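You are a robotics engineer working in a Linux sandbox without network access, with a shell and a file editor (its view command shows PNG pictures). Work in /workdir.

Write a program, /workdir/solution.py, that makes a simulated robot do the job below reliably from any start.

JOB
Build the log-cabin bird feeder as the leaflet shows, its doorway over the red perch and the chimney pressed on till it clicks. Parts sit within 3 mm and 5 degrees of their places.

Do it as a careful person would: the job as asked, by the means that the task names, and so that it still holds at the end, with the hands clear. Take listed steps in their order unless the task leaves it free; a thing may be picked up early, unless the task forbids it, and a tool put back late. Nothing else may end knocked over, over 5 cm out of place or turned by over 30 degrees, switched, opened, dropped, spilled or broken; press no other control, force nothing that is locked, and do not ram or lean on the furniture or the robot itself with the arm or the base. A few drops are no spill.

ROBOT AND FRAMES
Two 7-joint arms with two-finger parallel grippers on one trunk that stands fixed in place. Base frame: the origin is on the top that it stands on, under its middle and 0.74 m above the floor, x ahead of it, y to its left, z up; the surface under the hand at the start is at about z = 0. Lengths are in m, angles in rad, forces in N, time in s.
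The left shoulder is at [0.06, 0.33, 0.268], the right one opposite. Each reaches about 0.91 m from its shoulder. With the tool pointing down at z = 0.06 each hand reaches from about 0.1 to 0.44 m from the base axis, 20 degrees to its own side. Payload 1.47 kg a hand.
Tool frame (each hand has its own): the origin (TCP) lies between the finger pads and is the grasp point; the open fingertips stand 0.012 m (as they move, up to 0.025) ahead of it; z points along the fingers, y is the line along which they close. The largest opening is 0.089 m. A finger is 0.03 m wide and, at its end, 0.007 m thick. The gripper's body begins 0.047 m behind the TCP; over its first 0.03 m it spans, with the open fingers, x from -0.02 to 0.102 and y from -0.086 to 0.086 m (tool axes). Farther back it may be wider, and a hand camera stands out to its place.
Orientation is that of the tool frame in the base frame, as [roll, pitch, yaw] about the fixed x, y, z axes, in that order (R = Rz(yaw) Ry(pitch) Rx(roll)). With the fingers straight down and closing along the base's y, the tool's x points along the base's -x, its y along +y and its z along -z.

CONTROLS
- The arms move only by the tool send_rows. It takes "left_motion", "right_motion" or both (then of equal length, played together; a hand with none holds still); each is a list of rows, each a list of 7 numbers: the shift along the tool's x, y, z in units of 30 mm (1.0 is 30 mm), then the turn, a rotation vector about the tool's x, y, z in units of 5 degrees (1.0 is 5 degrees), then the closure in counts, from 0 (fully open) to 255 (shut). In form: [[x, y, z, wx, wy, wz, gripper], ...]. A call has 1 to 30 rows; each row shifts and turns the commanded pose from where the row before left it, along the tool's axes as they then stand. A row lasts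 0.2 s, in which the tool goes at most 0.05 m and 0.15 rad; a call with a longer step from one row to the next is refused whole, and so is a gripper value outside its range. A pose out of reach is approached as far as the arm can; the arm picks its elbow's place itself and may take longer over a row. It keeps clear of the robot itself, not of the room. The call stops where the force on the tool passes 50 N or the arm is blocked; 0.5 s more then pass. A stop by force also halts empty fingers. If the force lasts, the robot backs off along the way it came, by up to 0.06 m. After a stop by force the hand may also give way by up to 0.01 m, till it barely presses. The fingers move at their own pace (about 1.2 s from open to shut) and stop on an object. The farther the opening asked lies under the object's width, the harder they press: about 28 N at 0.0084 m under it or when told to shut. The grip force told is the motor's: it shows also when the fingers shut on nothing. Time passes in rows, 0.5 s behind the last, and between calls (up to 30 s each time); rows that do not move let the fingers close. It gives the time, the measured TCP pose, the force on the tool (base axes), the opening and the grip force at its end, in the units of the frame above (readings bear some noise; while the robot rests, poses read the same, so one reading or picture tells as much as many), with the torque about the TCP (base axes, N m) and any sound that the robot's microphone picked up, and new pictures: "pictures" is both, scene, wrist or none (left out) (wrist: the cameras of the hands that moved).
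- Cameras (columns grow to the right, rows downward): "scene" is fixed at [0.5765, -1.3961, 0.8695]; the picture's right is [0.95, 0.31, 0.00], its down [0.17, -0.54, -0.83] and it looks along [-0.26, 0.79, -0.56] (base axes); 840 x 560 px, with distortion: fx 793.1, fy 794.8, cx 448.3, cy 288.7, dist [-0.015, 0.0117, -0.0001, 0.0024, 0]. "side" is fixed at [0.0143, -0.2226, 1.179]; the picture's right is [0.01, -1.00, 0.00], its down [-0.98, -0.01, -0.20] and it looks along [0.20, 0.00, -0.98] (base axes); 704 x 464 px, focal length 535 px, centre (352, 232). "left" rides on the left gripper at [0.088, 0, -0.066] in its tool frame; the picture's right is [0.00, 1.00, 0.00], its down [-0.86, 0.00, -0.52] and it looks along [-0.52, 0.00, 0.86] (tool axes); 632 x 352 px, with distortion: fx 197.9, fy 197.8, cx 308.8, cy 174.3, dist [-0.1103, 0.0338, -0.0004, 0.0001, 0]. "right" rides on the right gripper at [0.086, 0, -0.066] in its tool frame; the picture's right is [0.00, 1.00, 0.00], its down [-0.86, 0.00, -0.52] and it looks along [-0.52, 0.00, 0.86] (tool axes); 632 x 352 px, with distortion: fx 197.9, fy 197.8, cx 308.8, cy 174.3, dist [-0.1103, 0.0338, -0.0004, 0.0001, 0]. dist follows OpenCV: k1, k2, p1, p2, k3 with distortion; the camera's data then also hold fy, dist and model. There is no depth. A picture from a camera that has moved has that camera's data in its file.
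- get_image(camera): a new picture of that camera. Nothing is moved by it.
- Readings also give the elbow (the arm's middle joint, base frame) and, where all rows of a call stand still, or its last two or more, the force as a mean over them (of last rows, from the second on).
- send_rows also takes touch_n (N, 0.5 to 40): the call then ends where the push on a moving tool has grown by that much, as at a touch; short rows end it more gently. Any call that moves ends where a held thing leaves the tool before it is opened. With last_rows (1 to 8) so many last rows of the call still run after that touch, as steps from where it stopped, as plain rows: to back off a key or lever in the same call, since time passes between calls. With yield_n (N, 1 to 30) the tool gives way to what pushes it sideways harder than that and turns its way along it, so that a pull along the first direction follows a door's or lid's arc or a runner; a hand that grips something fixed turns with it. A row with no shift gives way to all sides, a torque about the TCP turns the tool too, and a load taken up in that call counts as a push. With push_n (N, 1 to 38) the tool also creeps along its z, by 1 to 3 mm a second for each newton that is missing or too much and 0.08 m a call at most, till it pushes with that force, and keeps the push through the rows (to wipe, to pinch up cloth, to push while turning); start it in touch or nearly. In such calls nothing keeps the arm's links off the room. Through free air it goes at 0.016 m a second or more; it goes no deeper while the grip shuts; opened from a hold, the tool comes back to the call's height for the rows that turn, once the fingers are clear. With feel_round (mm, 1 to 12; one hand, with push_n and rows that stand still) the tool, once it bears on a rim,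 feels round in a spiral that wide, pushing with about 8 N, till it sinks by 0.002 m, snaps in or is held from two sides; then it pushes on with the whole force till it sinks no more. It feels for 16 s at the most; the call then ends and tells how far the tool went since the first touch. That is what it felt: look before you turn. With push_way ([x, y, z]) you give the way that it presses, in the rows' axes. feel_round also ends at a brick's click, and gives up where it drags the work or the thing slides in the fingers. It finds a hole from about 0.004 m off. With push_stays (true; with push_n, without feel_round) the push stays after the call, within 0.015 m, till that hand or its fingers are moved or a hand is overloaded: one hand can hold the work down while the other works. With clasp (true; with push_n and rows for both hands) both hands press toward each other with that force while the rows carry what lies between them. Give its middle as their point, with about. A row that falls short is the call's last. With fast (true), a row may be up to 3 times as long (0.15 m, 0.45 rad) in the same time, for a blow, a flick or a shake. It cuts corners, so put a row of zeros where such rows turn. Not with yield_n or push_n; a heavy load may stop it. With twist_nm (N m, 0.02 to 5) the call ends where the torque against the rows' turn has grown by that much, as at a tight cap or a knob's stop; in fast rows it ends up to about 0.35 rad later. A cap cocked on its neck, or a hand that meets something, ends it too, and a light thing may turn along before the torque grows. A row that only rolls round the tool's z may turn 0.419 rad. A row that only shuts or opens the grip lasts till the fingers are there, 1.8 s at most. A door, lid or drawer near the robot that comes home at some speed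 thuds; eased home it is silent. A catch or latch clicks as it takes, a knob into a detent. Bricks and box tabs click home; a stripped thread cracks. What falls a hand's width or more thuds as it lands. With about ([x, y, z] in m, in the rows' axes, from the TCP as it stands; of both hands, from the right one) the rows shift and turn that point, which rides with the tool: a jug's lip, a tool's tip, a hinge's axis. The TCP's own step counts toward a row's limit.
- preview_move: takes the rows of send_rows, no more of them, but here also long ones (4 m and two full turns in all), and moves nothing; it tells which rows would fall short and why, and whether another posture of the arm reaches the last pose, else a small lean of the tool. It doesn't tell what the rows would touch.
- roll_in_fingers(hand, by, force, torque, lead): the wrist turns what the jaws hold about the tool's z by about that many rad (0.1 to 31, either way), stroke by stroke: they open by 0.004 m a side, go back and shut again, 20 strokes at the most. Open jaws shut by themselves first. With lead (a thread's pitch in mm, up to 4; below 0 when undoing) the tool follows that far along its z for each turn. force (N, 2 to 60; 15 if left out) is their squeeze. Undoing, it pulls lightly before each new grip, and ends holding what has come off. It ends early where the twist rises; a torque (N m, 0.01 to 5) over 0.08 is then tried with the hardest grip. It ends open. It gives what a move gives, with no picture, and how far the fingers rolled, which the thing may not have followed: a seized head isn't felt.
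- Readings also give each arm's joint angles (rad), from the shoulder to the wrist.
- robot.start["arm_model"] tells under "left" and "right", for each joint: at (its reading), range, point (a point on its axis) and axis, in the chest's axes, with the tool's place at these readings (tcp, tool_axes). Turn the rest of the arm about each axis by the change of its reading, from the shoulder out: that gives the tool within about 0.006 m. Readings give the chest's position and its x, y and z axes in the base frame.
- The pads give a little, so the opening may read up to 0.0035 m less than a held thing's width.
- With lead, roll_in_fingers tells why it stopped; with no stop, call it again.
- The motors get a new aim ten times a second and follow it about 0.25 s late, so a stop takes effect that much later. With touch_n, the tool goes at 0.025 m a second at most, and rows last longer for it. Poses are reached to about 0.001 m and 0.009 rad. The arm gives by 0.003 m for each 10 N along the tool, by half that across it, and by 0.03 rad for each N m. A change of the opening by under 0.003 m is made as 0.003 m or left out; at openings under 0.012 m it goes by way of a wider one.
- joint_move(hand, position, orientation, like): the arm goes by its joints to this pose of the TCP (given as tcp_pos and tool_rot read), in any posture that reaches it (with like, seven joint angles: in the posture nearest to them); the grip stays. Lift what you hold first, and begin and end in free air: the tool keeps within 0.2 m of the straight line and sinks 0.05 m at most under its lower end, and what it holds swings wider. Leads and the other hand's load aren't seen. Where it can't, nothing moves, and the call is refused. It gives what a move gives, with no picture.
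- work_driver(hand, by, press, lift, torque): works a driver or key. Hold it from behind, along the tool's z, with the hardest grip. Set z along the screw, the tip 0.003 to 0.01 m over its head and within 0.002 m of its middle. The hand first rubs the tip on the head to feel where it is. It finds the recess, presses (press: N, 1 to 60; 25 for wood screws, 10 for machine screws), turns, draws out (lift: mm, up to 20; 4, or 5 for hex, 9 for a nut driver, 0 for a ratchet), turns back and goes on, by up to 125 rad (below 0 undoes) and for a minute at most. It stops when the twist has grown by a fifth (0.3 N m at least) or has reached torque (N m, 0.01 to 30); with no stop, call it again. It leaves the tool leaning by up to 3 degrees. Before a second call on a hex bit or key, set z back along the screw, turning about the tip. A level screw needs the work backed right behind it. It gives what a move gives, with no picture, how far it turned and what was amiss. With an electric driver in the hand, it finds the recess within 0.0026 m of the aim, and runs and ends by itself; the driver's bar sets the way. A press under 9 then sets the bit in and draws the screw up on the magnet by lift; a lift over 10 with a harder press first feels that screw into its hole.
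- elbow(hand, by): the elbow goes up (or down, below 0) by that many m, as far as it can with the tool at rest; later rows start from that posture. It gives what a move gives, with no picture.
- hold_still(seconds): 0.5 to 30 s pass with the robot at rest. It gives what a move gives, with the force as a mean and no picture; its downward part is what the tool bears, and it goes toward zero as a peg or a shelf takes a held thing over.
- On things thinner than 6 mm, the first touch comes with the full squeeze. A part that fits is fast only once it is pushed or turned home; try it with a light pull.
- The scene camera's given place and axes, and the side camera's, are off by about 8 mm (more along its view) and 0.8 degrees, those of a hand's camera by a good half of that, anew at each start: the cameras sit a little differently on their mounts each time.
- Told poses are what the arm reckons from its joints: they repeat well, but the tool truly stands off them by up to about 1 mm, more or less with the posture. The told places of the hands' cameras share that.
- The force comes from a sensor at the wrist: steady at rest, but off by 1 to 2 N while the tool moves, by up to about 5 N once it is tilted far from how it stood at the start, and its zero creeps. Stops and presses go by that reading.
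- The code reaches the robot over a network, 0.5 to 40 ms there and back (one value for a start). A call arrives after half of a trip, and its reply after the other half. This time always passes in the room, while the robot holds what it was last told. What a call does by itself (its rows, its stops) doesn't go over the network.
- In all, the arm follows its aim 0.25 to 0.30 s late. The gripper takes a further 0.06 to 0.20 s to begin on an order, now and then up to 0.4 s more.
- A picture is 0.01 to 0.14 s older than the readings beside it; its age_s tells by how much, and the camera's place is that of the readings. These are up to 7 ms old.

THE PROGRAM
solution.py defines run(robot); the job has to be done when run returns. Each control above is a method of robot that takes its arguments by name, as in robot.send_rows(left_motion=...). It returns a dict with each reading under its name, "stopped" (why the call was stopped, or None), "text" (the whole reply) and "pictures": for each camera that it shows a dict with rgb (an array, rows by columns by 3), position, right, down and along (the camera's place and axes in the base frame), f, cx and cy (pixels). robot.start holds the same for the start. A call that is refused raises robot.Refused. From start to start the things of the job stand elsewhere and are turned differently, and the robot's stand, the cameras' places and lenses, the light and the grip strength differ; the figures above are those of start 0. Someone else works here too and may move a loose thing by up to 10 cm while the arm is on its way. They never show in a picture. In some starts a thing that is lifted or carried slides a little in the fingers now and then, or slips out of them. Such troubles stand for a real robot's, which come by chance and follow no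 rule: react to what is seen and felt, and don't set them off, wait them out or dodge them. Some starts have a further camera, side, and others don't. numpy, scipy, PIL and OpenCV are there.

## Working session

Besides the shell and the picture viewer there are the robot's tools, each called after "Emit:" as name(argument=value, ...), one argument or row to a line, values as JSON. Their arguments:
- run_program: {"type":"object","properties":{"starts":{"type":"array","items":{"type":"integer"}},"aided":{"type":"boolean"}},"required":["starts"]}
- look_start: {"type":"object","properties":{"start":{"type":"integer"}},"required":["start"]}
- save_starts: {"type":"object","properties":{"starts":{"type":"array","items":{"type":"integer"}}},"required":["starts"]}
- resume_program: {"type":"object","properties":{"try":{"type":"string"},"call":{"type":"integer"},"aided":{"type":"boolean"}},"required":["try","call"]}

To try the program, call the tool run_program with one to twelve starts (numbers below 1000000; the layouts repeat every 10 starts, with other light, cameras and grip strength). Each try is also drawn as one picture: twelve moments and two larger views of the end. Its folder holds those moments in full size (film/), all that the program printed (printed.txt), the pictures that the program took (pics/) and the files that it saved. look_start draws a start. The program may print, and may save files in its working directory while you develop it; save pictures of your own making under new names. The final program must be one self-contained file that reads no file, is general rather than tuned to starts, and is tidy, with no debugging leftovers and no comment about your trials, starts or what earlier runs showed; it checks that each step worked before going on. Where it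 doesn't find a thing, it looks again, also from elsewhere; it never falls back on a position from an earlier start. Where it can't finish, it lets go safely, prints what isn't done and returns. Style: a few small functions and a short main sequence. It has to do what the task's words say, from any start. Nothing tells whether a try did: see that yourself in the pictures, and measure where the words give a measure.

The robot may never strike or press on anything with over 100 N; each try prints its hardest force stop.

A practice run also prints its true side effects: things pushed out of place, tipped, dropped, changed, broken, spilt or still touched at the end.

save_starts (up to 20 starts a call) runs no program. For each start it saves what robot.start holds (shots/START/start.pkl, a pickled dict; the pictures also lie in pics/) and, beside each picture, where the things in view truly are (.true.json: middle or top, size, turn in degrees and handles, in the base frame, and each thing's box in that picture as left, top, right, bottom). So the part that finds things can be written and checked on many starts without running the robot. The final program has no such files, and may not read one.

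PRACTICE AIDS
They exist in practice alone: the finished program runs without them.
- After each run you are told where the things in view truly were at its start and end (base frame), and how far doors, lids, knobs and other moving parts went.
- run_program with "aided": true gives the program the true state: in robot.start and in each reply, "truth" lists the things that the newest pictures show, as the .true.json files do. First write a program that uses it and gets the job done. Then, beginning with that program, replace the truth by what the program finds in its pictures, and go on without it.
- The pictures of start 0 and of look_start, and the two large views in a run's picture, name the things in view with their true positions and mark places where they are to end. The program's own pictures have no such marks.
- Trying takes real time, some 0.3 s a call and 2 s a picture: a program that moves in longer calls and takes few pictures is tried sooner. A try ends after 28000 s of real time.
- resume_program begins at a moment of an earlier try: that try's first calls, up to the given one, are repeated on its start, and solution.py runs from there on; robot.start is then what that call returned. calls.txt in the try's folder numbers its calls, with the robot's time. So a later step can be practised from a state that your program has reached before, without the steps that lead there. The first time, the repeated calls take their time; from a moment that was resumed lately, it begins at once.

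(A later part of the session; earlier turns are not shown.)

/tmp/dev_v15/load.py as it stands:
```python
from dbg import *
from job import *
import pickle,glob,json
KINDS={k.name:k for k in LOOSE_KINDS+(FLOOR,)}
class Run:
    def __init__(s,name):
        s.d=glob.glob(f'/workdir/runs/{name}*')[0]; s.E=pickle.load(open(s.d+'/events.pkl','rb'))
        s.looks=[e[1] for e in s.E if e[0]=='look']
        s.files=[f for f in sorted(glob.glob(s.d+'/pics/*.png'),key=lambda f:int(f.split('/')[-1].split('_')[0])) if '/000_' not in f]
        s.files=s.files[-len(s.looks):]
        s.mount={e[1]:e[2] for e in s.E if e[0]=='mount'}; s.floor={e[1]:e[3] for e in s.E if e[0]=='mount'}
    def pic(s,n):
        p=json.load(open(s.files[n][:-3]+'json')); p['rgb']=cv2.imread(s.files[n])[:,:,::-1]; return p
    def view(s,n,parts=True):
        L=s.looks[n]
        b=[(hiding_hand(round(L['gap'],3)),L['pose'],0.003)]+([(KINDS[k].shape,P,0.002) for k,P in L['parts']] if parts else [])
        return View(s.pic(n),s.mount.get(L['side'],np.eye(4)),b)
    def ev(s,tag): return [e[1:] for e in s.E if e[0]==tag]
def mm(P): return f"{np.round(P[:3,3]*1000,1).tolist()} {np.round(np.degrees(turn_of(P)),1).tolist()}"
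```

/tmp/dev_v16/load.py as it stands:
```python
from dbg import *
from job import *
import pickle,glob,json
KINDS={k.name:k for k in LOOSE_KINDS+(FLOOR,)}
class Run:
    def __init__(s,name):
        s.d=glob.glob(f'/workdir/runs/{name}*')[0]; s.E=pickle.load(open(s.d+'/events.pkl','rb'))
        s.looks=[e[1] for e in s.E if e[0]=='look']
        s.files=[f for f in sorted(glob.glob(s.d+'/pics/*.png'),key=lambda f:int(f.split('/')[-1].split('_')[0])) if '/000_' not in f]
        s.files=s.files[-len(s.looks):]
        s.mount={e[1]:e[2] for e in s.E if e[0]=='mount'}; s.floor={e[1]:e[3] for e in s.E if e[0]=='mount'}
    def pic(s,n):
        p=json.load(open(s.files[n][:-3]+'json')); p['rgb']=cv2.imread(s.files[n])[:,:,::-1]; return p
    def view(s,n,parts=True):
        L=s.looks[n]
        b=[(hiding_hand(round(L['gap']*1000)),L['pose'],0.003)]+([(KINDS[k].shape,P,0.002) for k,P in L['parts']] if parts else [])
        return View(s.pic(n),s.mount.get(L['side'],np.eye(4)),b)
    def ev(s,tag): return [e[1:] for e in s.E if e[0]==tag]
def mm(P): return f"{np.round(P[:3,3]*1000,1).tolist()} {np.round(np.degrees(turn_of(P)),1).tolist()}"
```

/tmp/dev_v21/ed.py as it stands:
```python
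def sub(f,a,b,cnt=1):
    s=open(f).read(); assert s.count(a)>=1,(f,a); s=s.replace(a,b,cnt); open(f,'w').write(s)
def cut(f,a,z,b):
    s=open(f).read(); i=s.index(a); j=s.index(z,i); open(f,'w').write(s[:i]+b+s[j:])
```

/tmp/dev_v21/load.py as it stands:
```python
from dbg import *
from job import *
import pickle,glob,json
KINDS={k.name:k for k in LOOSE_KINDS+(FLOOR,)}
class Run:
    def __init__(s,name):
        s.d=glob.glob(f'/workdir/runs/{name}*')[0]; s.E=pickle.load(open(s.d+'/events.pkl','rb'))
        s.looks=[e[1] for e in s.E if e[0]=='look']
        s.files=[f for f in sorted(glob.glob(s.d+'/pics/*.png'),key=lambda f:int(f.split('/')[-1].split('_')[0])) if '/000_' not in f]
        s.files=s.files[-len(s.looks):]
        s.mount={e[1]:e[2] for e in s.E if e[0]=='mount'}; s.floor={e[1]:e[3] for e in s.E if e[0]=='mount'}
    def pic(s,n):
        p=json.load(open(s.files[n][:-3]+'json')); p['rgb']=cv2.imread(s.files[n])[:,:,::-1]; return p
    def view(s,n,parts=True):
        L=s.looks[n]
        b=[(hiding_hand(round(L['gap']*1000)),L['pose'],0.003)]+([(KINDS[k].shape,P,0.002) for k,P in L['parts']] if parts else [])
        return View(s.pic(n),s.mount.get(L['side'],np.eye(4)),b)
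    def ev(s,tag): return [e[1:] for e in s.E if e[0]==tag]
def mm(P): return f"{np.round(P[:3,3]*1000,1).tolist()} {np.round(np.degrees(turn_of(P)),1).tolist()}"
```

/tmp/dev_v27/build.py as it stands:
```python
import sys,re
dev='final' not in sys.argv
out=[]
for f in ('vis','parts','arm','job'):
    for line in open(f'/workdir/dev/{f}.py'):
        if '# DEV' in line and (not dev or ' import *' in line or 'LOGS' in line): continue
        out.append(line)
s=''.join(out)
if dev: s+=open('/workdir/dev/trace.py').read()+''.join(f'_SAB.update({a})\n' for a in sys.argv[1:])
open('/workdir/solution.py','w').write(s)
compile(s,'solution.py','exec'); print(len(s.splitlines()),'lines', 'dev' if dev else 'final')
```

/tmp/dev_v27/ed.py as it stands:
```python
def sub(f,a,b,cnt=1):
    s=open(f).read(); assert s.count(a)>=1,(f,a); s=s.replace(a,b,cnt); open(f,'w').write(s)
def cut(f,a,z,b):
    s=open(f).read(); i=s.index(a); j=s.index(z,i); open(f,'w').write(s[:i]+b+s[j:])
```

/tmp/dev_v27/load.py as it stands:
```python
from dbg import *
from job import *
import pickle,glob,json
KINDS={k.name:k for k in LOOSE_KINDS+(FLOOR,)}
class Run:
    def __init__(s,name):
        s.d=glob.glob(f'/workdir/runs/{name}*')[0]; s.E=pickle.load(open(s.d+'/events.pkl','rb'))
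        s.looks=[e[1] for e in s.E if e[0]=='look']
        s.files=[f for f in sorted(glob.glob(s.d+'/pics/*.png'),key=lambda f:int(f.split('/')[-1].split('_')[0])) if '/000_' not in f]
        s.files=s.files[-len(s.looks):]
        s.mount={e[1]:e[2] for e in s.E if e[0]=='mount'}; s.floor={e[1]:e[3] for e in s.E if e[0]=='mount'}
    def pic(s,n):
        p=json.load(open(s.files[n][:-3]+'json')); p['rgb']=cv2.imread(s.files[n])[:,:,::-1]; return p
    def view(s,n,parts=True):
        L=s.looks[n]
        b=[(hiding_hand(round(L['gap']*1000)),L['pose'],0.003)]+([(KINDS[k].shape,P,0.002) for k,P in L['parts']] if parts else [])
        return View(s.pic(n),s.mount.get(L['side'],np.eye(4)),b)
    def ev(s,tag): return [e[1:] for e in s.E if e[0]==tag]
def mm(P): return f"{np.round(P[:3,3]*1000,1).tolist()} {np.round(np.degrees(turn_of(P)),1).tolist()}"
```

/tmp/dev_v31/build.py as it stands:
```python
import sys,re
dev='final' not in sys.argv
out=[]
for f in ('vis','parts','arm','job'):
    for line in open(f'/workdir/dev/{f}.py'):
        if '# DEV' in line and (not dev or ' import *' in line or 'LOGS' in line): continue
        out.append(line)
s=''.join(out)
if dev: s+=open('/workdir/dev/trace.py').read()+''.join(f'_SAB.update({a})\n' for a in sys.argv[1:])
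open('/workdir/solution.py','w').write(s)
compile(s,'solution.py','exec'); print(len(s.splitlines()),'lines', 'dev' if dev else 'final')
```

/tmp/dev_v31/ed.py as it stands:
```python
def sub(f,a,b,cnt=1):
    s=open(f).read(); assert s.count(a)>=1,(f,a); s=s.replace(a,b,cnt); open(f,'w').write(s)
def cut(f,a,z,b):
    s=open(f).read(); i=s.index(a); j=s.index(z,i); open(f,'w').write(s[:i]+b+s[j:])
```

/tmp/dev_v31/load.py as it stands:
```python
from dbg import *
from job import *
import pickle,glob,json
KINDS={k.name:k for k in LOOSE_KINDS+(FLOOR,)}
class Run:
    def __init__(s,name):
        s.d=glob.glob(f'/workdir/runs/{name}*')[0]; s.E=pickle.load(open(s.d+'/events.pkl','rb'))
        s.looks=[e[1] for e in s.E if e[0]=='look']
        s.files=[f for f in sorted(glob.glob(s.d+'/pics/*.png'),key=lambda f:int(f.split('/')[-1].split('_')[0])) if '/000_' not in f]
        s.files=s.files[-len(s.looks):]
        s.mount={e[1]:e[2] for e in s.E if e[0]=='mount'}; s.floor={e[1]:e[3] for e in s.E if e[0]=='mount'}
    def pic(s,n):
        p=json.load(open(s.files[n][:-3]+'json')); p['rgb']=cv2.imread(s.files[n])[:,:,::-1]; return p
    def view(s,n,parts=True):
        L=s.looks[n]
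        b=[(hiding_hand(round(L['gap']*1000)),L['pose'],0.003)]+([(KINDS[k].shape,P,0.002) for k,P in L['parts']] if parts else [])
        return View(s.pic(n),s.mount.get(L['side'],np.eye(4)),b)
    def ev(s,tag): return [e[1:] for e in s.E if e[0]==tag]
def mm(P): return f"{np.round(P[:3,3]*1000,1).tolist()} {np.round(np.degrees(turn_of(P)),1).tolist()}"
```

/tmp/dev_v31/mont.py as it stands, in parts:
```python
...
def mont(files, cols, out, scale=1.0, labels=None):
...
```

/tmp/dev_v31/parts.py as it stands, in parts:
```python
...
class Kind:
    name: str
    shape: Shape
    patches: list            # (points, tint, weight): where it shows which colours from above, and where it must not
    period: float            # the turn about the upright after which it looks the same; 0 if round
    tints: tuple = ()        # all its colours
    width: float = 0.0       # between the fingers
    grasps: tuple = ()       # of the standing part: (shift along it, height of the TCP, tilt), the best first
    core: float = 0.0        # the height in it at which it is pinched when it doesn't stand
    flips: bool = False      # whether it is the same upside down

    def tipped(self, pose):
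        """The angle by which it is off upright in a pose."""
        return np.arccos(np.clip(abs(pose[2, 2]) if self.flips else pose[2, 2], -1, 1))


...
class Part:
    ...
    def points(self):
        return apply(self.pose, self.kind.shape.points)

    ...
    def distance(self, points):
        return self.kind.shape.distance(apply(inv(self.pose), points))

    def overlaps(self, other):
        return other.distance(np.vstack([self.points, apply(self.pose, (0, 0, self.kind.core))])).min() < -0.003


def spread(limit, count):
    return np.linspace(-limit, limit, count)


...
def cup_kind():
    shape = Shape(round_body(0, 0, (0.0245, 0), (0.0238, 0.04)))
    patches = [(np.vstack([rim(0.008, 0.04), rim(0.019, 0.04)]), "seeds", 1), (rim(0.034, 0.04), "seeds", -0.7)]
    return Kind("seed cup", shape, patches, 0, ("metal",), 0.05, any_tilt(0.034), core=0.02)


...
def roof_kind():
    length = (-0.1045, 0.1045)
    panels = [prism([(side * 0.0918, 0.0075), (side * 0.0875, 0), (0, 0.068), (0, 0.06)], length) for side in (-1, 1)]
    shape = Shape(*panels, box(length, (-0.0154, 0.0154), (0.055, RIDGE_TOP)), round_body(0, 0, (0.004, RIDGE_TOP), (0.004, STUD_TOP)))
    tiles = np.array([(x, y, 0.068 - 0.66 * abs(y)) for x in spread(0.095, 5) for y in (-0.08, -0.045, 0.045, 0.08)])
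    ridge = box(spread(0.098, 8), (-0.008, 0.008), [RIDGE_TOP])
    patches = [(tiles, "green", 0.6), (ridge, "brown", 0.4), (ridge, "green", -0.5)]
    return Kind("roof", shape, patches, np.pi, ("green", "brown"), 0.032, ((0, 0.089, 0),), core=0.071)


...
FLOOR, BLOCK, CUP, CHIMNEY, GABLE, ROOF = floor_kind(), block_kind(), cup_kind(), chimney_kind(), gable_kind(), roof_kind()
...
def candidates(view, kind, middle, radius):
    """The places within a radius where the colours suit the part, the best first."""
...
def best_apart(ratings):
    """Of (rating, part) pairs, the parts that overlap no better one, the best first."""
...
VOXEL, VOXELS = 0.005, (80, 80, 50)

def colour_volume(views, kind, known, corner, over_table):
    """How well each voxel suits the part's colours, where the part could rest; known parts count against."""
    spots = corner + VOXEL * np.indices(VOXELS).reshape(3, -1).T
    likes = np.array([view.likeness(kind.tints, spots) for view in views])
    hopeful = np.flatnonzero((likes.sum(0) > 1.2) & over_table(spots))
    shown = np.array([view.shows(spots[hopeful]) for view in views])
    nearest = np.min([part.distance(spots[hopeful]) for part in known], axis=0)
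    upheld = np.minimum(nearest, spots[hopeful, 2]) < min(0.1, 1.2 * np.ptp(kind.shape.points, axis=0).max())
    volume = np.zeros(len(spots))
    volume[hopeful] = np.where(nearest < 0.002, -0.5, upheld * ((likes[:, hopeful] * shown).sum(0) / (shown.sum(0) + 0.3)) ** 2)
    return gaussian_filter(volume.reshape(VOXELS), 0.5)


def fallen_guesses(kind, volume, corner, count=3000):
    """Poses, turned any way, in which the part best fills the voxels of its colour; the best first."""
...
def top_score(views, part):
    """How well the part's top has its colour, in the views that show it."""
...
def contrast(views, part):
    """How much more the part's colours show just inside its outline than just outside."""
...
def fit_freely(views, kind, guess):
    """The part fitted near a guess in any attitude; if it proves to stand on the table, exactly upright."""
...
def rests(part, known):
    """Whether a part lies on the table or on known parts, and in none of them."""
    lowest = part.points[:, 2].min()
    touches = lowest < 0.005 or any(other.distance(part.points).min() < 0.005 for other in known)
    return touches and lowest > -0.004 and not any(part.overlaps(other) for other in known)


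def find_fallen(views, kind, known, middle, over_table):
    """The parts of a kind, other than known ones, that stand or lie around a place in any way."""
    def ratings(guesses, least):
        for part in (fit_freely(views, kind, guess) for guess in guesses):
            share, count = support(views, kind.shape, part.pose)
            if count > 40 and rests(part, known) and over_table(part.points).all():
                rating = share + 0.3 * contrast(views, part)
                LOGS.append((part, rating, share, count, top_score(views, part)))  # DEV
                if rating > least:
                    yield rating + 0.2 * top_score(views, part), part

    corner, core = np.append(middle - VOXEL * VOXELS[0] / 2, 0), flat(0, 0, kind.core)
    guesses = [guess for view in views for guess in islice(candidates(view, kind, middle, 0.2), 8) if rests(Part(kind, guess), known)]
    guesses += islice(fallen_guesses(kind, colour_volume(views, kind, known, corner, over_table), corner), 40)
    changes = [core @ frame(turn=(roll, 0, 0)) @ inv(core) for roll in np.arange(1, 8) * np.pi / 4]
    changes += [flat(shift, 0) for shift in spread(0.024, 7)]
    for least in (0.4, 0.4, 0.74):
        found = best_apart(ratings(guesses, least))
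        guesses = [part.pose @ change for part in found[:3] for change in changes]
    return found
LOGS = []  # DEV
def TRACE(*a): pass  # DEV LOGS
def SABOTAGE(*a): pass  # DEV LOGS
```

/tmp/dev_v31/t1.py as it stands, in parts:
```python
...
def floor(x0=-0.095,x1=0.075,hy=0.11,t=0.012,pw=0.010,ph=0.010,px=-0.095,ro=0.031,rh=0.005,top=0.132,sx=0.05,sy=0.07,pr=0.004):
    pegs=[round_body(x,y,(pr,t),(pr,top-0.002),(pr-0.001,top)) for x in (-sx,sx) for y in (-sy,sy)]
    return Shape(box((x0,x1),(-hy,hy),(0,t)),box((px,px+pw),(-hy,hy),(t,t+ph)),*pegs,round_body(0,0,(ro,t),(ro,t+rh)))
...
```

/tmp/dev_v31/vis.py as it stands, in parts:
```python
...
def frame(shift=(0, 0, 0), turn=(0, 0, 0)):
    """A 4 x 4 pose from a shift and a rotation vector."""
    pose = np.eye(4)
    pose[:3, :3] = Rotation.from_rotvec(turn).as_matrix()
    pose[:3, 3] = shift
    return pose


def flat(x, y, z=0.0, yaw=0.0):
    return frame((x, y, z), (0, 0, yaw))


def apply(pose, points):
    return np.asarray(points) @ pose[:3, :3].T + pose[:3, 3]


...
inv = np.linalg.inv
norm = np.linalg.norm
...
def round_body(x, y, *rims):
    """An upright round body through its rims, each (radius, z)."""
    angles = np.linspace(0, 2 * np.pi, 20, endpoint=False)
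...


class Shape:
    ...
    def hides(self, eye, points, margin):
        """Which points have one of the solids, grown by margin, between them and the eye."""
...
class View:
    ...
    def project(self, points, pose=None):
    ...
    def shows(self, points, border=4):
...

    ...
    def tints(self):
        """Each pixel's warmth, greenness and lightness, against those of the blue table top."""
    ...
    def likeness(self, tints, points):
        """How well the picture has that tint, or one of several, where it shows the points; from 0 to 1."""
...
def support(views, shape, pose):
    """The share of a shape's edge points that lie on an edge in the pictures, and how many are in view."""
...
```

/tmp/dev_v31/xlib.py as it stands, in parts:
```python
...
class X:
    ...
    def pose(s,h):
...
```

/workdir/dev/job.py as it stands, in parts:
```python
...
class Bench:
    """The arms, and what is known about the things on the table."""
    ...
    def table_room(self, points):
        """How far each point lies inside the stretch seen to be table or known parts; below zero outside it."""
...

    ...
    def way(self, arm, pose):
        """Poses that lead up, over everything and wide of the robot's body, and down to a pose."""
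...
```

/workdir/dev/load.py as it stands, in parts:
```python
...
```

```bash
cd /workdir/dev; python3 - <<'E'
from load import *
a=Run('032_start33'); b=Run('032_start35')
mont([a.files[n] for n in (18,19,20,21,22,23)]+[b.files[n] for n in (142,143,144)],3,'/workdir/v/a.png',0.62,None)
E
cat t8.py
```

```text
import ba,vis,sys
from ba import *
G=float(sys.argv[1])
old=vis.View.__init__
def init(s,picture,*a,**k):
    old(s,picture,*a,**k); s.rgb=cv2.GaussianBlur((picture['rgb']/255).astype(np.float32)**G,(0,0),0.7)
vis.View.__init__=init
def es(view,pixels,normals,reach):
    offsets=np.arange(-reach-3*STEP,reach+3.5*STEP,STEP); line=pixels[:,None]+offsets[:,None]*normals[:,None]; side=normals[:,None,::-1]*(1,-1)
    profile=sum(view.colours(line+k*side) for k in (-1,0,1))/3
    change=norm(profile[:,6:]-profile[:,:-6],axis=-1); m=np.maximum(profile.mean((1,2))[:,None],1e-3)**(1/G)
    return offsets[3:-3],change/(G*m**(G-1))/(m+60/255)
vis.edge_strength=es
obs,objs,mounts=gather(['012_start0','013_start1','013_start3','013_start6'],MK)
FR={k:[n for n in DM[k] if n not in ('h',)] for k in DM}
D,M,O=ba(obs,objs,mounts,MK,DM,FR,iters=(3,3,2,2,1.5,1.5,1.5))
print([mm(o[1]) for o in O.values() if o[0]=='floor'][:2])
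```

View /workdir/v/a.png

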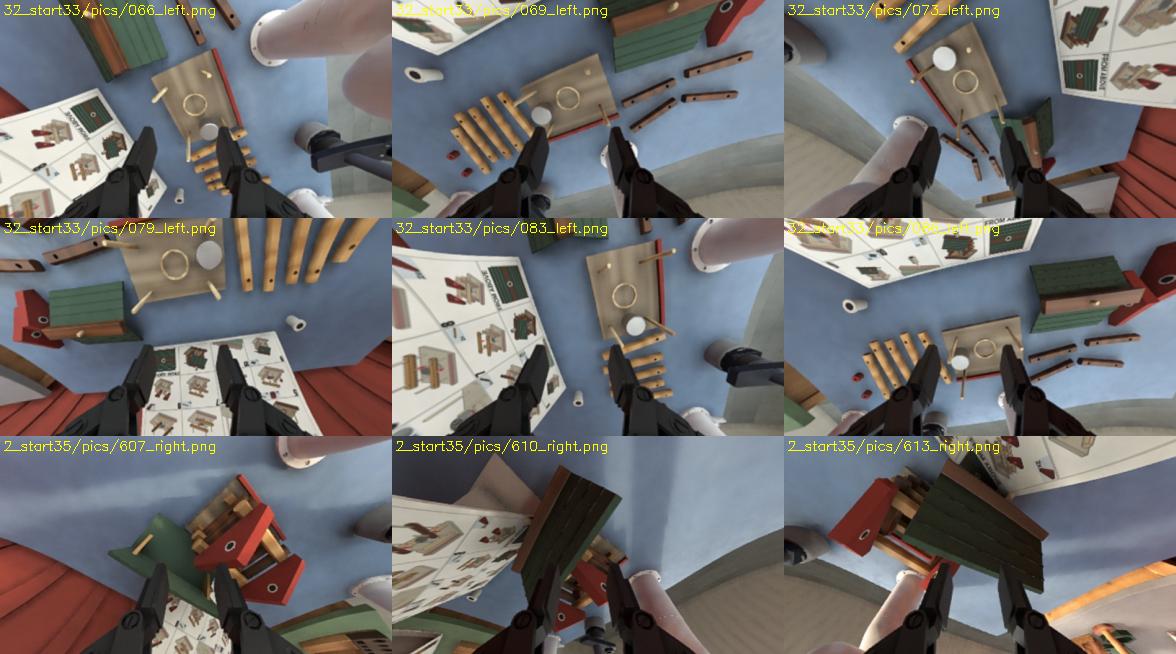

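```bash
cd /workdir/dev; cat > s1.py <<'E'
import sys,time,types
from load import *
import parts
def case(r,e):
    n,kind,middle,cnt,known,clear=e; kind=KINDS[kind]; known=[Part(KINDS[k],p) for k,p in known]
    views=[r.view(i,False) for i in range(n-cnt,n)]
    for v in views: v.blockers+=[(p.kind.shape,p.pose,0.001) for p in known]
    b=Bench.__new__(Bench); b.clear=clear
    return views,kind,known,middle,(lambda pts:b.table_room(pts)>-0.04)
if __name__=='__main__':
    r=Run(sys.argv[1]); es=[e for e in r.ev('search') if e[1]==sys.argv[2]]
    true=frame(eval(sys.argv[4]),np.radians(eval(sys.argv[5])))
    for i in eval(sys.argv[3]):
        c=case(r,es[i]); views,kind,known,middle,ot=c; parts.LOGS.clear(); t=time.time()
        f=find_fallen(*c); print('found',[mm(p.pose) for p in f],round(time.time()-t,1))
        for L in sorted(parts.LOGS,key=lambda L:-L[1])[:3]: print('   ',mm(L[0].pose),np.round(L[1:],2))
        p=fit_freely(views,kind,true); print(' true',mm(p.pose),support(views,kind.shape,p.pose),round(contrast(views,p),2),rests(p,known),ot(p.points).mean())
        corner=np.append(middle-VOXEL*VOXELS[0]/2,0); vol=colour_volume(views,kind,known,corner,ot)
        body=p.points; print(' vol at true',map_coordinates(vol,(body-corner).T/VOXEL,order=1).mean().round(2),'voxels>.5',(vol>.5).sum(), [round(v.likeness(kind.tints,body).mean(),2) for v in views])
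        c0=apply(p.pose,(0,0,0)); print(' tint',[v.tints[tuple(np.rint(v.project(c0)).astype(int)[::-1])].round(2) for v in views])
E
python3 s1.py 032_start33 "seed cup" "(0,1)" "(0.297,-0.189,0.055)" "(0,180,0)"
```

```text
found [] 18.2
    [273.4, -294.4, 74.9] [47.3, 22.3, -8.1] [  0.35   0.31 238.     0.38]
    [257.2, -199.4, 41.4] [58.1, -28.5, 74.9] [  0.35   0.29 199.     0.7 ]
    [306.0, -269.6, 28.8] [6.5, -7.4, -1.1] [  0.33   0.33 230.     0.4 ]
 true [297.6, -188.9, 52.4] [7.0, 177.2, 7.0] (np.float64(0.8013698630136986), 146) 0.09 False 1.0
 vol at true 0.49 voxels>.5 28357 [np.float64(1.0), np.float64(1.0), np.float64(1.0)]
 tint [array([0.4 , 0.  , 0.22], dtype=float32), array([0.35, 0.02, 0.34], dtype=float32), array([0.34, 0.02, 0.68], dtype=float32)]
found [] 29.6
    [282.3, -206.4, 67.1] [-7.8, 137.7, 45.5] [  0.31   0.29 307.     0.19]
    [283.4, -193.3, 32.2] [29.5, 5.4, 161.9] [  0.29   0.28 310.     0.13]
    [313.2, -207.1, 38.6] [-105.1, 22.7, 91.6] [  0.25   0.25 281.     0.13]
 true [297.6, -188.7, 53.4] [-6.3, 177.2, 0.4] (np.float64(0.9049773755656109), 221) 0.05 True 1.0
 vol at true 0.57 voxels>.5 29147 [np.float64(1.0), np.float64(1.0), np.float64(1.0), np.float64(1.0)]
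 tint [array([0.37, 0.01, 0.34], dtype=float32), array([0.34, 0.02, 0.54], dtype=float32), array([0.29, 0.02, 0.51], dtype=float32), array([0.3 , 0.01, 0.63], dtype=float32)]
```

```bash
cd /workdir/dev; cat > s2.py <<'E'
from load import *
def sample(v,P,pts):
    eye=apply(inv(P),v.pose[:3,3]); ok=~CUP.shape.hides(eye,pts,-0.0003)&v.shows(apply(P,pts))
    px=np.rint(v.project(apply(P,pts[ok]))).astype(int); return v.tints[px[:,1],px[:,0]]
wall=round_body(0,0,*[(0.0248,z) for z in (0.008,0.02,0.032)]); bottom=round_body(0,0,(0.008,-0.0005),(0.018,-0.0005)); top=round_body(0,0,(0.008,0.0405),(0.016,0.0405))
def pr(tag,t):
    if len(t)>5: print(tag,len(t),*[np.percentile(t[:,i],(10,50,90)).round(2) for i in range(3)])
for d in sorted(glob.glob('/workdir/runs/03[12]*')+glob.glob('/workdir/runs/02[3-6]*')):
    r=Run(d.split('/')[-1]); W=[];B=[];T=[];F=[]
    for n,e in [(e[0],e[1]) for e in r.ev('found') if e[1][0]=='seed cup']:
        for i in range(n-2,n+1):
            v=r.view(i,False); W.append(sample(v,e[1],wall)); B.append(sample(v,e[1],bottom)); T.append(sample(v,e[1],top))
    if not W: continue
    v=r.view(3,False); px=np.rint(v.project(apply(r.floor['left'],FLOOR.patches[0][0]))).astype(int).clip(0,(631,351))
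    print(d[-11:]); pr(' wall',np.vstack(W)); pr(' bottom',np.vstack(B)); pr(' top',np.vstack(T)); pr(' plate',v.tints[px[:,1],px[:,0]])
E
python3 s2.py
```

```text
/025_start8
 wall 202 [0.03 0.12 0.29] [-0.04 -0.01  0.02] [-0.88 -0.6  -0.12]
 top 240 [0.47 0.56 0.65] [-0.    0.03  0.06] [-0.9  -0.61 -0.24]
 plate 20 [0.6  0.65 0.68] [0.01 0.03 0.04] [-0.54 -0.21 -0.09]
032_start33
 wall 295 [0.05 0.25 0.56] [-0.01  0.01  0.03] [-0.65 -0.22  0.2 ]
 bottom 163 [0.18 0.28 0.34] [0.   0.01 0.02] [-0.01  0.43  0.58]
 top 176 [0.33 0.48 0.58] [-0.    0.02  0.05] [-1.05 -0.72 -0.2 ]
 plate 20 [0.56 0.58 0.62] [0.02 0.02 0.03] [-0.16 -0.11 -0.02]
032_start38
 wall 100 [-0.02  0.09  0.24] [-0.01 -0.    0.01] [-0.61 -0.33 -0.01]
 top 120 [0.43 0.53 0.6 ] [0.   0.03 0.06] [-0.87 -0.64 -0.2 ]
 plate 20 [0.54 0.58 0.65] [0.01 0.02 0.03] [-0.16 -0.07  0.02]
```

```bash
cd /workdir/dev; python3 - <<'E'
from ed import *
sub('parts.py','def colour_volume(views, kind, known, corner, over_table):\n    """How well each voxel suits the part\'s colours,','def colour_volume(views, kind, tints, known, corner, over_table):\n    """How well each voxel suits the tints,')
sub('parts.py','likes = np.array([view.likeness(kind.tints, spots) for view in views])','likes = np.array([view.likeness(tints, spots) for view in views])')
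sub('parts.py','''    guesses += islice(fallen_guesses(kind, colour_volume(views, kind, known, corner, over_table), corner), 40)
''','''    for tints in {kind.tints, kind.tints[-1:]}:
        guesses += islice(fallen_guesses(kind, colour_volume(views, kind, tints, known, corner, over_table), corner), 40)
''')
sub('parts.py','("metal",), 0.05','("metal", "white"), 0.05')
sub('parts.py','    tints: tuple = ()        # all its colours','    tints: tuple = ()        # all its colours, the most telling one last')
sub('parts.py','("green", "brown"), 0.032','("brown", "green"), 0.032')
sub('s1.py','colour_volume(views,kind,known','colour_volume(views,kind,kind.tints[-1:],known')
E
python3 s1.py 032_start33 "seed cup" "(0,1)" "(0.297,-0.189,0.055)" "(0,180,0)" | grep -v tint; python3 s1.py 032_start35 "roof" "(0,1)" "(0.39,-0.345,0.105)" "(0,90,0)" | grep -v tint
```

```text
found [] 26.2
    [297.2, -185.6, 13.6] [2.4, -7.3, 173.4] [  0.88   0.86 148.     0.02]
    [298.8, -190.0, 15.0] [-1.6, 2.1, 135.9] [  0.81   0.79 183.     0.02]
    [301.0, -166.2, 52.5] [92.0, -83.9, 30.6] [  0.44   0.39 170.     0.28]
 true [297.6, -188.9, 52.4] [7.0, 177.2, 7.0] (np.float64(0.8013698630136986), 146) 0.09 False 1.0
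 vol at true 0.21 voxels>.5 1078 [np.float64(1.0), np.float64(1.0), np.float64(1.0)]
found ['[297.5, -188.7, 53.3] [-33.9, 173.9, 1.0]'] 44.7
    [298.0, -187.9, 13.9] [0.7, 1.5, -151.3] [  0.93   0.92 225.     0.  ]
    [297.8, -187.6, 13.9] [0.7, 2.0, -135.7] [  0.93   0.91 222.     0.  ]
    [298.7, -188.0, 13.8] [1.8, 1.1, -164.1] [  0.92   0.91 222.     0.  ]
 true [297.6, -188.7, 53.4] [-6.3, 177.2, 0.4] (np.float64(0.9049773755656109), 221) 0.05 True 1.0
 vol at true 0.25 voxels>.5 4651 [np.float64(1.0), np.float64(1.0), np.float64(1.0), np.float64(1.0)]
found [] 36.5
    [464.7, -276.4, 110.0] [-10.4, -88.7, -15.7] [  0.22   0.21 905.     0.63]
    [365.7, -375.0, 136.5] [-88.3, 85.6, 7.7] [  0.2    0.19 871.     0.57]
 true [387.5, -344.9, 106.3] [1.6, 91.5, 0.3] (np.float64(0.1976241900647948), 926) 0.11 True 1.0
 vol at true 0.24 voxels>.5 15807 [np.float64(0.48), np.float64(0.68), np.float64(0.76), np.float64(0.54)]
found [] 36.6
    [427.1, -396.3, 120.1] [-66.9, -88.8, -54.0] [   0.13    0.12 1141.      0.12]
    [394.7, -427.1, 122.2] [-79.2, 83.4, 60.1] [  0.11   0.1  947.     0.39]
 true [391.6, -346.2, 101.8] [-0.5, 88.6, -1.3] (np.float64(0.13500931098696461), 1074) 0.12 False 1.0
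 vol at true 0.08 voxels>.5 13761 [np.float64(0.59), np.float64(0.66), np.float64(0.34), np.float64(0.47)]
```

```bash
cd /workdir/dev; python3 - <<'E'
from ed import *
cut('parts.py','def find_fallen','LOGS = []','''def find_fallen(views, kind, known, middle, over_table):
    """The parts of a kind, other than known ones, that stand or lie around a place in any way."""
    corner, core = np.append(middle - VOXEL * VOXELS[0] / 2, 0), flat(0, 0, kind.core)
    guesses = [guess for view in views for guess in islice(candidates(view, kind, middle, 0.2), 8)
               if rests(Part(kind, guess), known)]
    for tints in {kind.tints, kind.tints[-1:]}:
        guesses += islice(fallen_guesses(kind, colour_volume(views, kind, tints, known, corner, over_table), corner), 40)
    changes = [core @ frame(turn=(roll, 0, 0)) @ inv(core) for roll in np.arange(1, 8) * np.pi / 4]
    changes += [flat(shift, 0) for shift in spread(0.024, 7)]
    likely, sure = [], []
    for _ in range(3):
        for part in (fit_freely(views, kind, guess) for guess in guesses):
            share, count = support(views, kind.shape, part.pose)
            if count > 40 and rests(part, known) and over_table(part.points).all():
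                rating = share + 0.3 * contrast(views, part)
                LOGS.append((part, rating, share, count, top_score(views, part)))  # DEV
                if rating > 0.4:
                    likely.append((rating + 0.2 * top_score(views, part), part))
                    sure += likely[-1:] * bool(rating > 0.74)
        guesses = [part.pose @ change for part in best_apart(likely)[:3] for change in changes]
    return best_apart(sure)
''')
E
cat > s3.py <<'E'
from s1 import *
from multiprocessing import Pool
def one(a):
    name,i=a; r=Run(name); e=r.ev('search')[i]; c=case(r,e); t=time.process_time()
    f=find_fallen(*c); old=[x[1][1] for x in r.ev('found') if x[0]==e[0]-1]; k=c[1]
    key=lambda P:f"{np.round(apply(P,(0,0,k.core))*1000).astype(int).tolist()} tip {np.degrees(k.tipped(P)):.0f}"
    same=len(f)==len(old) and all(norm(apply(p.pose,(0,0,k.core))-apply(o,(0,0,k.core)))<0.003 and abs(k.tipped(p.pose)-k.tipped(o))<0.25 for p,o in zip(f,old))
    return None if same else f"{name} #{i} {k.name} old {[key(o) for o in old]} new {[key(p.pose) for p in f]} {time.process_time()-t:.0f}s"
if __name__=='__main__':
    names=[n.split('/')[-1] for a in sys.argv[1:] for n in sorted(glob.glob(f'/workdir/runs/{a}*'))]
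    jobs=[(n,i) for n in names for i,e in enumerate(Run(n).ev('search')) if e[1]!='roof' or i%3==0]
    R=Pool(2).map(one,jobs,1); print(len(R),'searches'); print('\n'.join(x for x in R if x))
E
time OMP_NUM_THREADS=1 python3 s3.py 032_start33 032_start36 032_start37
```

```text
Still running in the background as job /tmp/bash_jobs.1000/54aed83a8d37 (pid 7721).
```

```bash
cat /tmp/bash_jobs.1000/54aed83a8d37/stdout /tmp/bash_jobs.1000/54aed83a8d37/stderr
```

```text
39 searches
032_start33 #0 seed cup old [] new ['[298, -187, 34] tip 5'] 27s
032_start33 #1 seed cup old [] new ['[299, -189, 33] tip 177'] 45s
032_start33 #6 seed cup old [] new ['[298, -188, 33] tip 5'] 49s
032_start33 #8 seed cup old [] new ['[299, -189, 33] tip 176'] 53s
032_start33 #18 chimney old [] new ['[236, 29, 13] tip 91'] 35s
032_start36 #7 short log old ['[421, -261, 10] tip 0'] new ['[421, -261, 10] tip 0', '[423, -361, 10] tip 0'] 34s

real	10m10.531s
user	19m21.557s
sys	0m39.901s
```

```bash
cd /workdir/dev; python3 - <<'E'
from ed import *
sub('parts.py','''        return other.distance(np.vstack([self.points, apply(self.pose, (0, 0, self.kind.core))])).min() < -0.003''',
'''        inner = (self.points[::4] + apply(self.pose, (0, 0, self.kind.core))) / 2
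        return other.distance(np.vstack([self.points, inner])).min() < -0.003''')
E
cd ..; python3 dev/build.py "p=0.75,kinds=['gable','roof'],most=3,rows=(3,28)"
```

```text
1610 lines dev
```

Emit:
run_program(
  starts=[40,41,42,43,44,45],
)

```text
start 40: the program ran to its end; ended at 709 s after 439 calls; force stops 0; side effects: none; picture: runs/033_start40/film.png
truly, at the start (base frame, m): long log middle [0.25, -0.108, 0.01], turned 5.0 degrees; long log middle [0.273, -0.049, 0.01], turned -2.0 degrees; long log middle [0.251, 0.007, 0.01], turned -2.0 degrees; long log middle [0.273, 0.059, 0.01], turned 6.0 degrees; long log middle [0.27, 0.124, 0.01], turned 2.0 degrees; short log middle [0.166, -0.48, 0.01], turned -108.0 degrees; short log middle [0.244, -0.483, 0.01], turned -83.0 degrees; short log middle [0.158, -0.65, 0.01], turned -101.0 degrees; short log middle [0.233, -0.679, 0.01], turned -92.0 degrees; door block middle [0.199, 0.208, 0.01], turned -84.0 degrees; feeder gable middle [0.382, -0.661, 0.035], turned -90.0 degrees; door block middle [0.256, 0.221, 0.01], turned -97.0 degrees; feeder gable middle [0.46, -0.722, 0.035], turned -75.0 degrees; seed cup middle [0.331, 0.218, 0.02], turned -71.0 degrees; feeder roof middle [0.379, -0.496, 0.047], turned -88.0 degrees; feeder chimney middle [0.498, 0.172, 0.02], turned -170.0 degrees
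truly, at the end (base frame, m): long log middle [0.257, -0.259, 0.026], turned -90.0 degrees; long log middle [0.356, -0.259, 0.026], turned -90.0 degrees; long log middle [0.357, -0.259, 0.066], turned -90.0 degrees; long log middle [0.257, -0.258, 0.106], turned -90.0 degrees; long log middle [0.357, -0.258, 0.106], turned -90.0 degrees; short log middle [0.307, -0.329, 0.086], turned 0.0 degrees; short log middle [0.307, -0.189, 0.046], turned 0.0 degrees; short log middle [0.307, -0.329, 0.046], turned -1.0 degrees; short log middle [0.306, -0.189, 0.086], turned 0.0 degrees; door block middle [0.257, -0.328, 0.066], turned -46.0 degrees; feeder gable middle [0.3, -0.059, 0.01], turned 111.0 degrees; door block middle [0.256, -0.189, 0.066], turned -46.0 degrees; feeder gable middle [0.307, -0.188, 0.151], turned -90.0 degrees; seed cup middle [0.307, -0.259, 0.036], turned -49.0 degrees; feeder roof middle [0.379, -0.496, 0.047], turned -88.0 degrees; feeder chimney middle [0.498, 0.172, 0.02], turned -170.0 degrees
Not done: -3 is not a number from 0 to 255. Not in place: gable, roof, chimney. The chimney is not pressed home.
cpu 141 looks 124

start 41: the program ran to its end; ended at 527 s after 346 calls; force stops 0; side effects: none; picture: runs/033_start41/film.png
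truly, at the start (base frame, m): long log middle [0.315, -0.096, 0.01], turned 0.0 degrees; long log middle [0.294, -0.041, 0.01], turned -2.0 degrees; long log middle [0.209, 0.006, 0.01], turned 1.0 degrees; long log middle [0.276, 0.063, 0.01], turned 7.0 degrees; long log middle [0.277, 0.131, 0.01], turned -1.0 degrees; short log middle [0.175, -0.457, 0.01], turned -91.0 degrees; short log middle [0.26, -0.482, 0.01], turned -90.0 degrees; short log middle [0.083, -0.563, 0.01], turned -122.0 degrees; short log middle [0.181, -0.676, 0.01], turned -99.0 degrees; door block middle [0.104, 0.132, 0.01], turned -87.0 degrees; feeder gable middle [0.386, -0.651, 0.035], turned -88.0 degrees; door block middle [0.281, 0.214, 0.01], turned -106.0 degrees; feeder gable middle [0.392, -0.721, 0.035], turned -99.0 degrees; seed cup middle [0.436, 0.099, 0.02], turned -102.0 degrees; feeder roof middle [0.387, -0.499, 0.047], turned -87.0 degrees; feeder chimney middle [0.348, 0.184, 0.02], turned -170.0 degrees
truly, at the end (base frame, m): long log middle [0.256, -0.26, 0.026], turned -90.0 degrees; long log middle [0.356, -0.261, 0.026], turned -90.0 degrees; long log middle [0.356, -0.261, 0.066], turned -90.0 degrees; long log middle [0.255, -0.261, 0.106], turned -90.0 degrees; long log middle [0.356, -0.261, 0.106], turned -90.0 degrees; short log middle [0.306, -0.33, 0.086], turned 0.0 degrees; short log middle [0.307, -0.19, 0.046], turned 0.0 degrees; short log middle [0.306, -0.33, 0.046], turned 180.0 degrees; short log middle [0.307, -0.189, 0.086], turned 0.0 degrees; door block middle [0.255, -0.33, 0.066], turned -90.0 degrees; feeder gable middle [0.386, -0.653, 0.035], turned -88.0 degrees; door block middle [0.256, -0.19, 0.066], turned -106.0 degrees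; feeder gable middle [0.373, -0.633, 0.035], turned -88.0 degrees; seed cup middle [0.305, -0.261, 0.036], turned -81.0 degrees; feeder roof middle [0.387, -0.498, 0.047], turned -88.0 degrees; feeder chimney middle [0.348, 0.184, 0.02], turned -170.0 degrees
Not done: the gable lies where it can't be picked up. Not in place: gable, gable, roof, chimney. The chimney is not pressed home.
cpu 82 looks 106

start 42: the program ran to its end; ended at 573 s after 387 calls; force stops 0; side effects: none; picture: runs/033_start42/film.png
truly, at the start (base frame, m): long log middle [0.29, -0.112, 0.01], turned -6.0 degrees; long log middle [0.288, -0.053, 0.01], turned 4.0 degrees; long log middle [0.259, 0.009, 0.01], turned 1.0 degrees; long log middle [0.272, 0.063, 0.01], turned -2.0 degrees; long log middle [0.282, 0.115, 0.01], turned 0.0 degrees; short log middle [0.141, -0.458, 0.01], turned -116.0 degrees; short log middle [0.233, -0.487, 0.01], turned -86.0 degrees; short log middle [0.104, -0.665, 0.01], turned -104.0 degrees; short log middle [0.229, -0.689, 0.01], turned -63.0 degrees; door block middle [0.073, 0.153, 0.01], turned -59.0 degrees; feeder gable middle [0.377, -0.653, 0.035], turned -88.0 degrees; door block middle [0.241, 0.21, 0.01], turned -88.0 degrees; feeder gable middle [0.396, -0.732, 0.035], turned -69.0 degrees; seed cup middle [0.329, 0.175, 0.02], turned -103.0 degrees; feeder roof middle [0.393, -0.503, 0.047], turned -96.0 degrees; feeder chimney middle [0.51, 0.052, 0.02], turned -156.0 degrees
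truly, at the end (base frame, m): long log middle [0.356, -0.261, 0.026], turned -90.0 degrees; long log middle [0.256, -0.261, 0.026], turned -90.0 degrees; long log middle [0.356, -0.261, 0.066], turned -90.0 degrees; long log middle [0.255, -0.261, 0.106], turned -90.0 degrees; long log middle [0.356, -0.261, 0.106], turned -90.0 degrees; short log middle [0.305, -0.331, 0.086], turned 0.0 degrees; short log middle [0.306, -0.191, 0.046], turned 0.0 degrees; short log middle [0.306, -0.191, 0.086], turned 0.0 degrees; short log middle [0.307, -0.331, 0.046], turned 0.0 degrees; door block middle [0.255, -0.191, 0.066], turned -59.0 degrees; feeder gable middle [0.389, -0.698, 0.01], turned 80.0 degrees; door block middle [0.256, -0.332, 0.066], turned -90.0 degrees; feeder gable middle [0.306, -0.191, 0.151], turned -90.0 degrees; seed cup middle [0.305, -0.261, 0.036], turned -58.0 degrees; feeder roof middle [0.393, -0.503, 0.047], turned -96.0 degrees; feeder chimney middle [0.51, 0.052, 0.02], turned -156.0 degrees
Not done: -3 is not a number from 0 to 255. Not in place: gable, roof, chimney. The chimney is not pressed home.
cpu 80 looks 113

start 43: the program ran to its end; ended at 1422 s after 668 calls; force stops 0; side effects: none; picture: runs/033_start43/film.png
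truly, at the start (base frame, m): long log middle [0.295, -0.107, 0.01], turned 8.0 degrees; long log middle [0.302, -0.044, 0.01], turned 2.0 degrees; long log middle [0.292, 0.013, 0.01], turned 3.0 degrees; long log middle [0.296, 0.068, 0.01], turned 0.0 degrees; long log middle [0.261, 0.124, 0.01], turned -5.0 degrees; short log middle [0.161, -0.464, 0.01], turned -74.0 degrees; short log middle [0.234, -0.465, 0.01], turned -87.0 degrees; short log middle [0.155, -0.634, 0.01], turned -108.0 degrees; short log middle [0.239, -0.654, 0.01], turned -95.0 degrees; door block middle [0.192, 0.214, 0.01], turned -71.0 degrees; feeder gable middle [0.365, -0.654, 0.035], turned -86.0 degrees; door block middle [0.275, 0.201, 0.01], turned -81.0 degrees; feeder gable middle [0.402, -0.713, 0.035], turned -98.0 degrees; seed cup middle [0.341, 0.222, 0.02], turned -82.0 degrees; feeder roof middle [0.4, -0.509, 0.047], turned -94.0 degrees; feeder chimney middle [0.505, 0.051, 0.02], turned -166.0 degrees
truly, at the end (base frame, m): long log middle [0.254, -0.261, 0.026], turned -90.0 degrees; long log middle [0.354, -0.261, 0.026], turned -90.0 degrees; long log middle [0.354, -0.262, 0.066], turned -90.0 degrees; long log middle [0.254, -0.261, 0.106], turned -90.0 degrees; long log middle [0.355, -0.261, 0.106], turned -90.0 degrees; short log middle [0.304, -0.331, 0.086], turned 0.0 degrees; short log middle [0.305, -0.19, 0.046], turned 0.0 degrees; short log middle [0.305, -0.19, 0.086], turned 0.0 degrees; short log middle [0.303, -0.33, 0.046], turned 0.0 degrees; door block middle [0.255, -0.191, 0.066], turned -72.0 degrees; feeder gable middle [0.303, -0.33, 0.151], turned -90.0 degrees; door block middle [0.253, -0.331, 0.066], turned -89.0 degrees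; feeder gable middle [0.305, -0.19, 0.151], turned -90.0 degrees; seed cup middle [0.304, -0.261, 0.036], turned -60.0 degrees; feeder roof middle [0.492, -0.286, 0.036], turned -99.0 degrees; feeder chimney middle [0.505, 0.051, 0.02], turned -166.0 degrees
Not done: no roof was found. Not in place: roof, chimney. The chimney is not pressed home.
cpu 553 looks 196

start 44: the program ran to its end; ended at 837 s after 267 calls; force stops 3, the hardest at 75 N; side effects: none; picture: runs/033_start44/film.png
truly, at the start (base frame, m): long log middle [0.266, -0.114, 0.01], turned 2.0 degrees; long log middle [0.258, -0.047, 0.01], turned -1.0 degrees; long log middle [0.282, 0.005, 0.01], turned 0.0 degrees; long log middle [0.269, 0.054, 0.01], turned 2.0 degrees; long log middle [0.213, 0.109, 0.01], turned -6.0 degrees; short log middle [0.159, -0.477, 0.01], turned -64.0 degrees; short log middle [0.239, -0.488, 0.01], turned -89.0 degrees; short log middle [0.108, -0.665, 0.01], turned -59.0 degrees; short log middle [0.228, -0.673, 0.01], turned -93.0 degrees; door block middle [0.161, 0.186, 0.01], turned -129.0 degrees; feeder gable middle [0.445, -0.644, 0.035], turned -96.0 degrees; door block middle [0.295, 0.174, 0.01], turned -78.0 degrees; feeder gable middle [0.467, -0.725, 0.035], turned -114.0 degrees; seed cup middle [0.447, 0.109, 0.02], turned -117.0 degrees; feeder roof middle [0.394, -0.5, 0.047], turned -93.0 degrees; feeder chimney middle [0.353, 0.229, 0.02], turned -152.0 degrees
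truly, at the end (base frame, m): long log middle [0.266, -0.114, 0.01], turned 2.0 degrees; long log middle [0.258, -0.047, 0.01], turned -1.0 degrees; long log middle [0.282, 0.005, 0.01], turned 0.0 degrees; long log middle [0.269, 0.054, 0.01], turned 2.0 degrees; long log middle [0.213, 0.109, 0.01], turned -6.0 degrees; short log middle [0.159, -0.477, 0.01], turned -64.0 degrees; short log middle [0.239, -0.488, 0.01], turned -89.0 degrees; short log middle [0.108, -0.665, 0.01], turned -59.0 degrees; short log middle [0.228, -0.673, 0.01], turned -93.0 degrees; door block middle [0.161, 0.186, 0.01], turned -129.0 degrees; feeder gable middle [0.445, -0.644, 0.035], turned -96.0 degrees; door block middle [0.295, 0.174, 0.01], turned -78.0 degrees; feeder gable middle [0.467, -0.725, 0.035], turned -114.0 degrees; seed cup middle [0.306, -0.26, 0.036], turned -97.0 degrees; feeder roof middle [0.394, -0.5, 0.047], turned -93.0 degrees; feeder chimney middle [0.353, 0.229, 0.02], turned -152.0 degrees
Not done: no seed cup was found. Not in place: seed cup, long log, long log, short log, short log, door block, door block, long log, short log, short log, long log, long log, gable, gable, roof, chimney. The chimney is not pressed home.
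cpu 634 looks 78

start 45: the program ran to its end; ended at 926 s after 551 calls; force stops 0; side effects: none; picture: runs/033_start45/film.png
truly, at the start (base frame, m): long log middle [0.224, -0.106, 0.01], turned -6.0 degrees; long log middle [0.289, -0.045, 0.01], turned 3.0 degrees; long log middle [0.282, 0.005, 0.01], turned 0.0 degrees; long log middle [0.29, 0.062, 0.01], turned -7.0 degrees; long log middle [0.303, 0.124, 0.01], turned 0.0 degrees; short log middle [0.153, -0.446, 0.01], turned -105.0 degrees; short log middle [0.26, -0.468, 0.01], turned -96.0 degrees; short log middle [0.164, -0.663, 0.01], turned -80.0 degrees; short log middle [0.23, -0.666, 0.01], turned -89.0 degrees; door block middle [0.253, 0.224, 0.01], turned -104.0 degrees; feeder gable middle [0.359, -0.659, 0.035], turned -90.0 degrees; door block middle [0.157, 0.087, 0.01], turned -65.0 degrees; feeder gable middle [0.434, -0.726, 0.035], turned -82.0 degrees; seed cup middle [0.333, 0.187, 0.02], turned -89.0 degrees; feeder roof middle [0.415, -0.517, 0.047], turned -89.0 degrees; feeder chimney middle [0.524, 0.131, 0.02], turned 158.0 degrees
truly, at the end (base frame, m): long log middle [0.258, -0.258, 0.026], turned -91.0 degrees; long log middle [0.358, -0.259, 0.026], turned -91.0 degrees; long log middle [0.357, -0.26, 0.066], turned -91.0 degrees; long log middle [0.257, -0.258, 0.106], turned -91.0 degrees; long log middle [0.357, -0.26, 0.106], turned -90.0 degrees; short log middle [0.306, -0.33, 0.086], turned -1.0 degrees; short log middle [0.309, -0.19, 0.046], turned -1.0 degrees; short log middle [0.308, -0.19, 0.086], turned -1.0 degrees; short log middle [0.307, -0.33, 0.046], turned -1.0 degrees; door block middle [0.258, -0.189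, 0.066], turned -103.0 degrees; feeder gable middle [0.308, -0.19, 0.151], turned -91.0 degrees; door block middle [0.257, -0.329, 0.066], turned -65.0 degrees; feeder gable middle [0.307, -0.329, 0.151], turned -91.0 degrees; seed cup middle [0.308, -0.26, 0.036], turned -156.0 degrees; feeder roof middle [0.281, -0.283, 0.184], turned -79.0 degrees; feeder chimney middle [0.524, 0.131, 0.02], turned 158.0 degrees
Not done: the building can't be made out any more. Not in place: roof, chimney. The chimney is not pressed home.
cpu 749 looks 148
```

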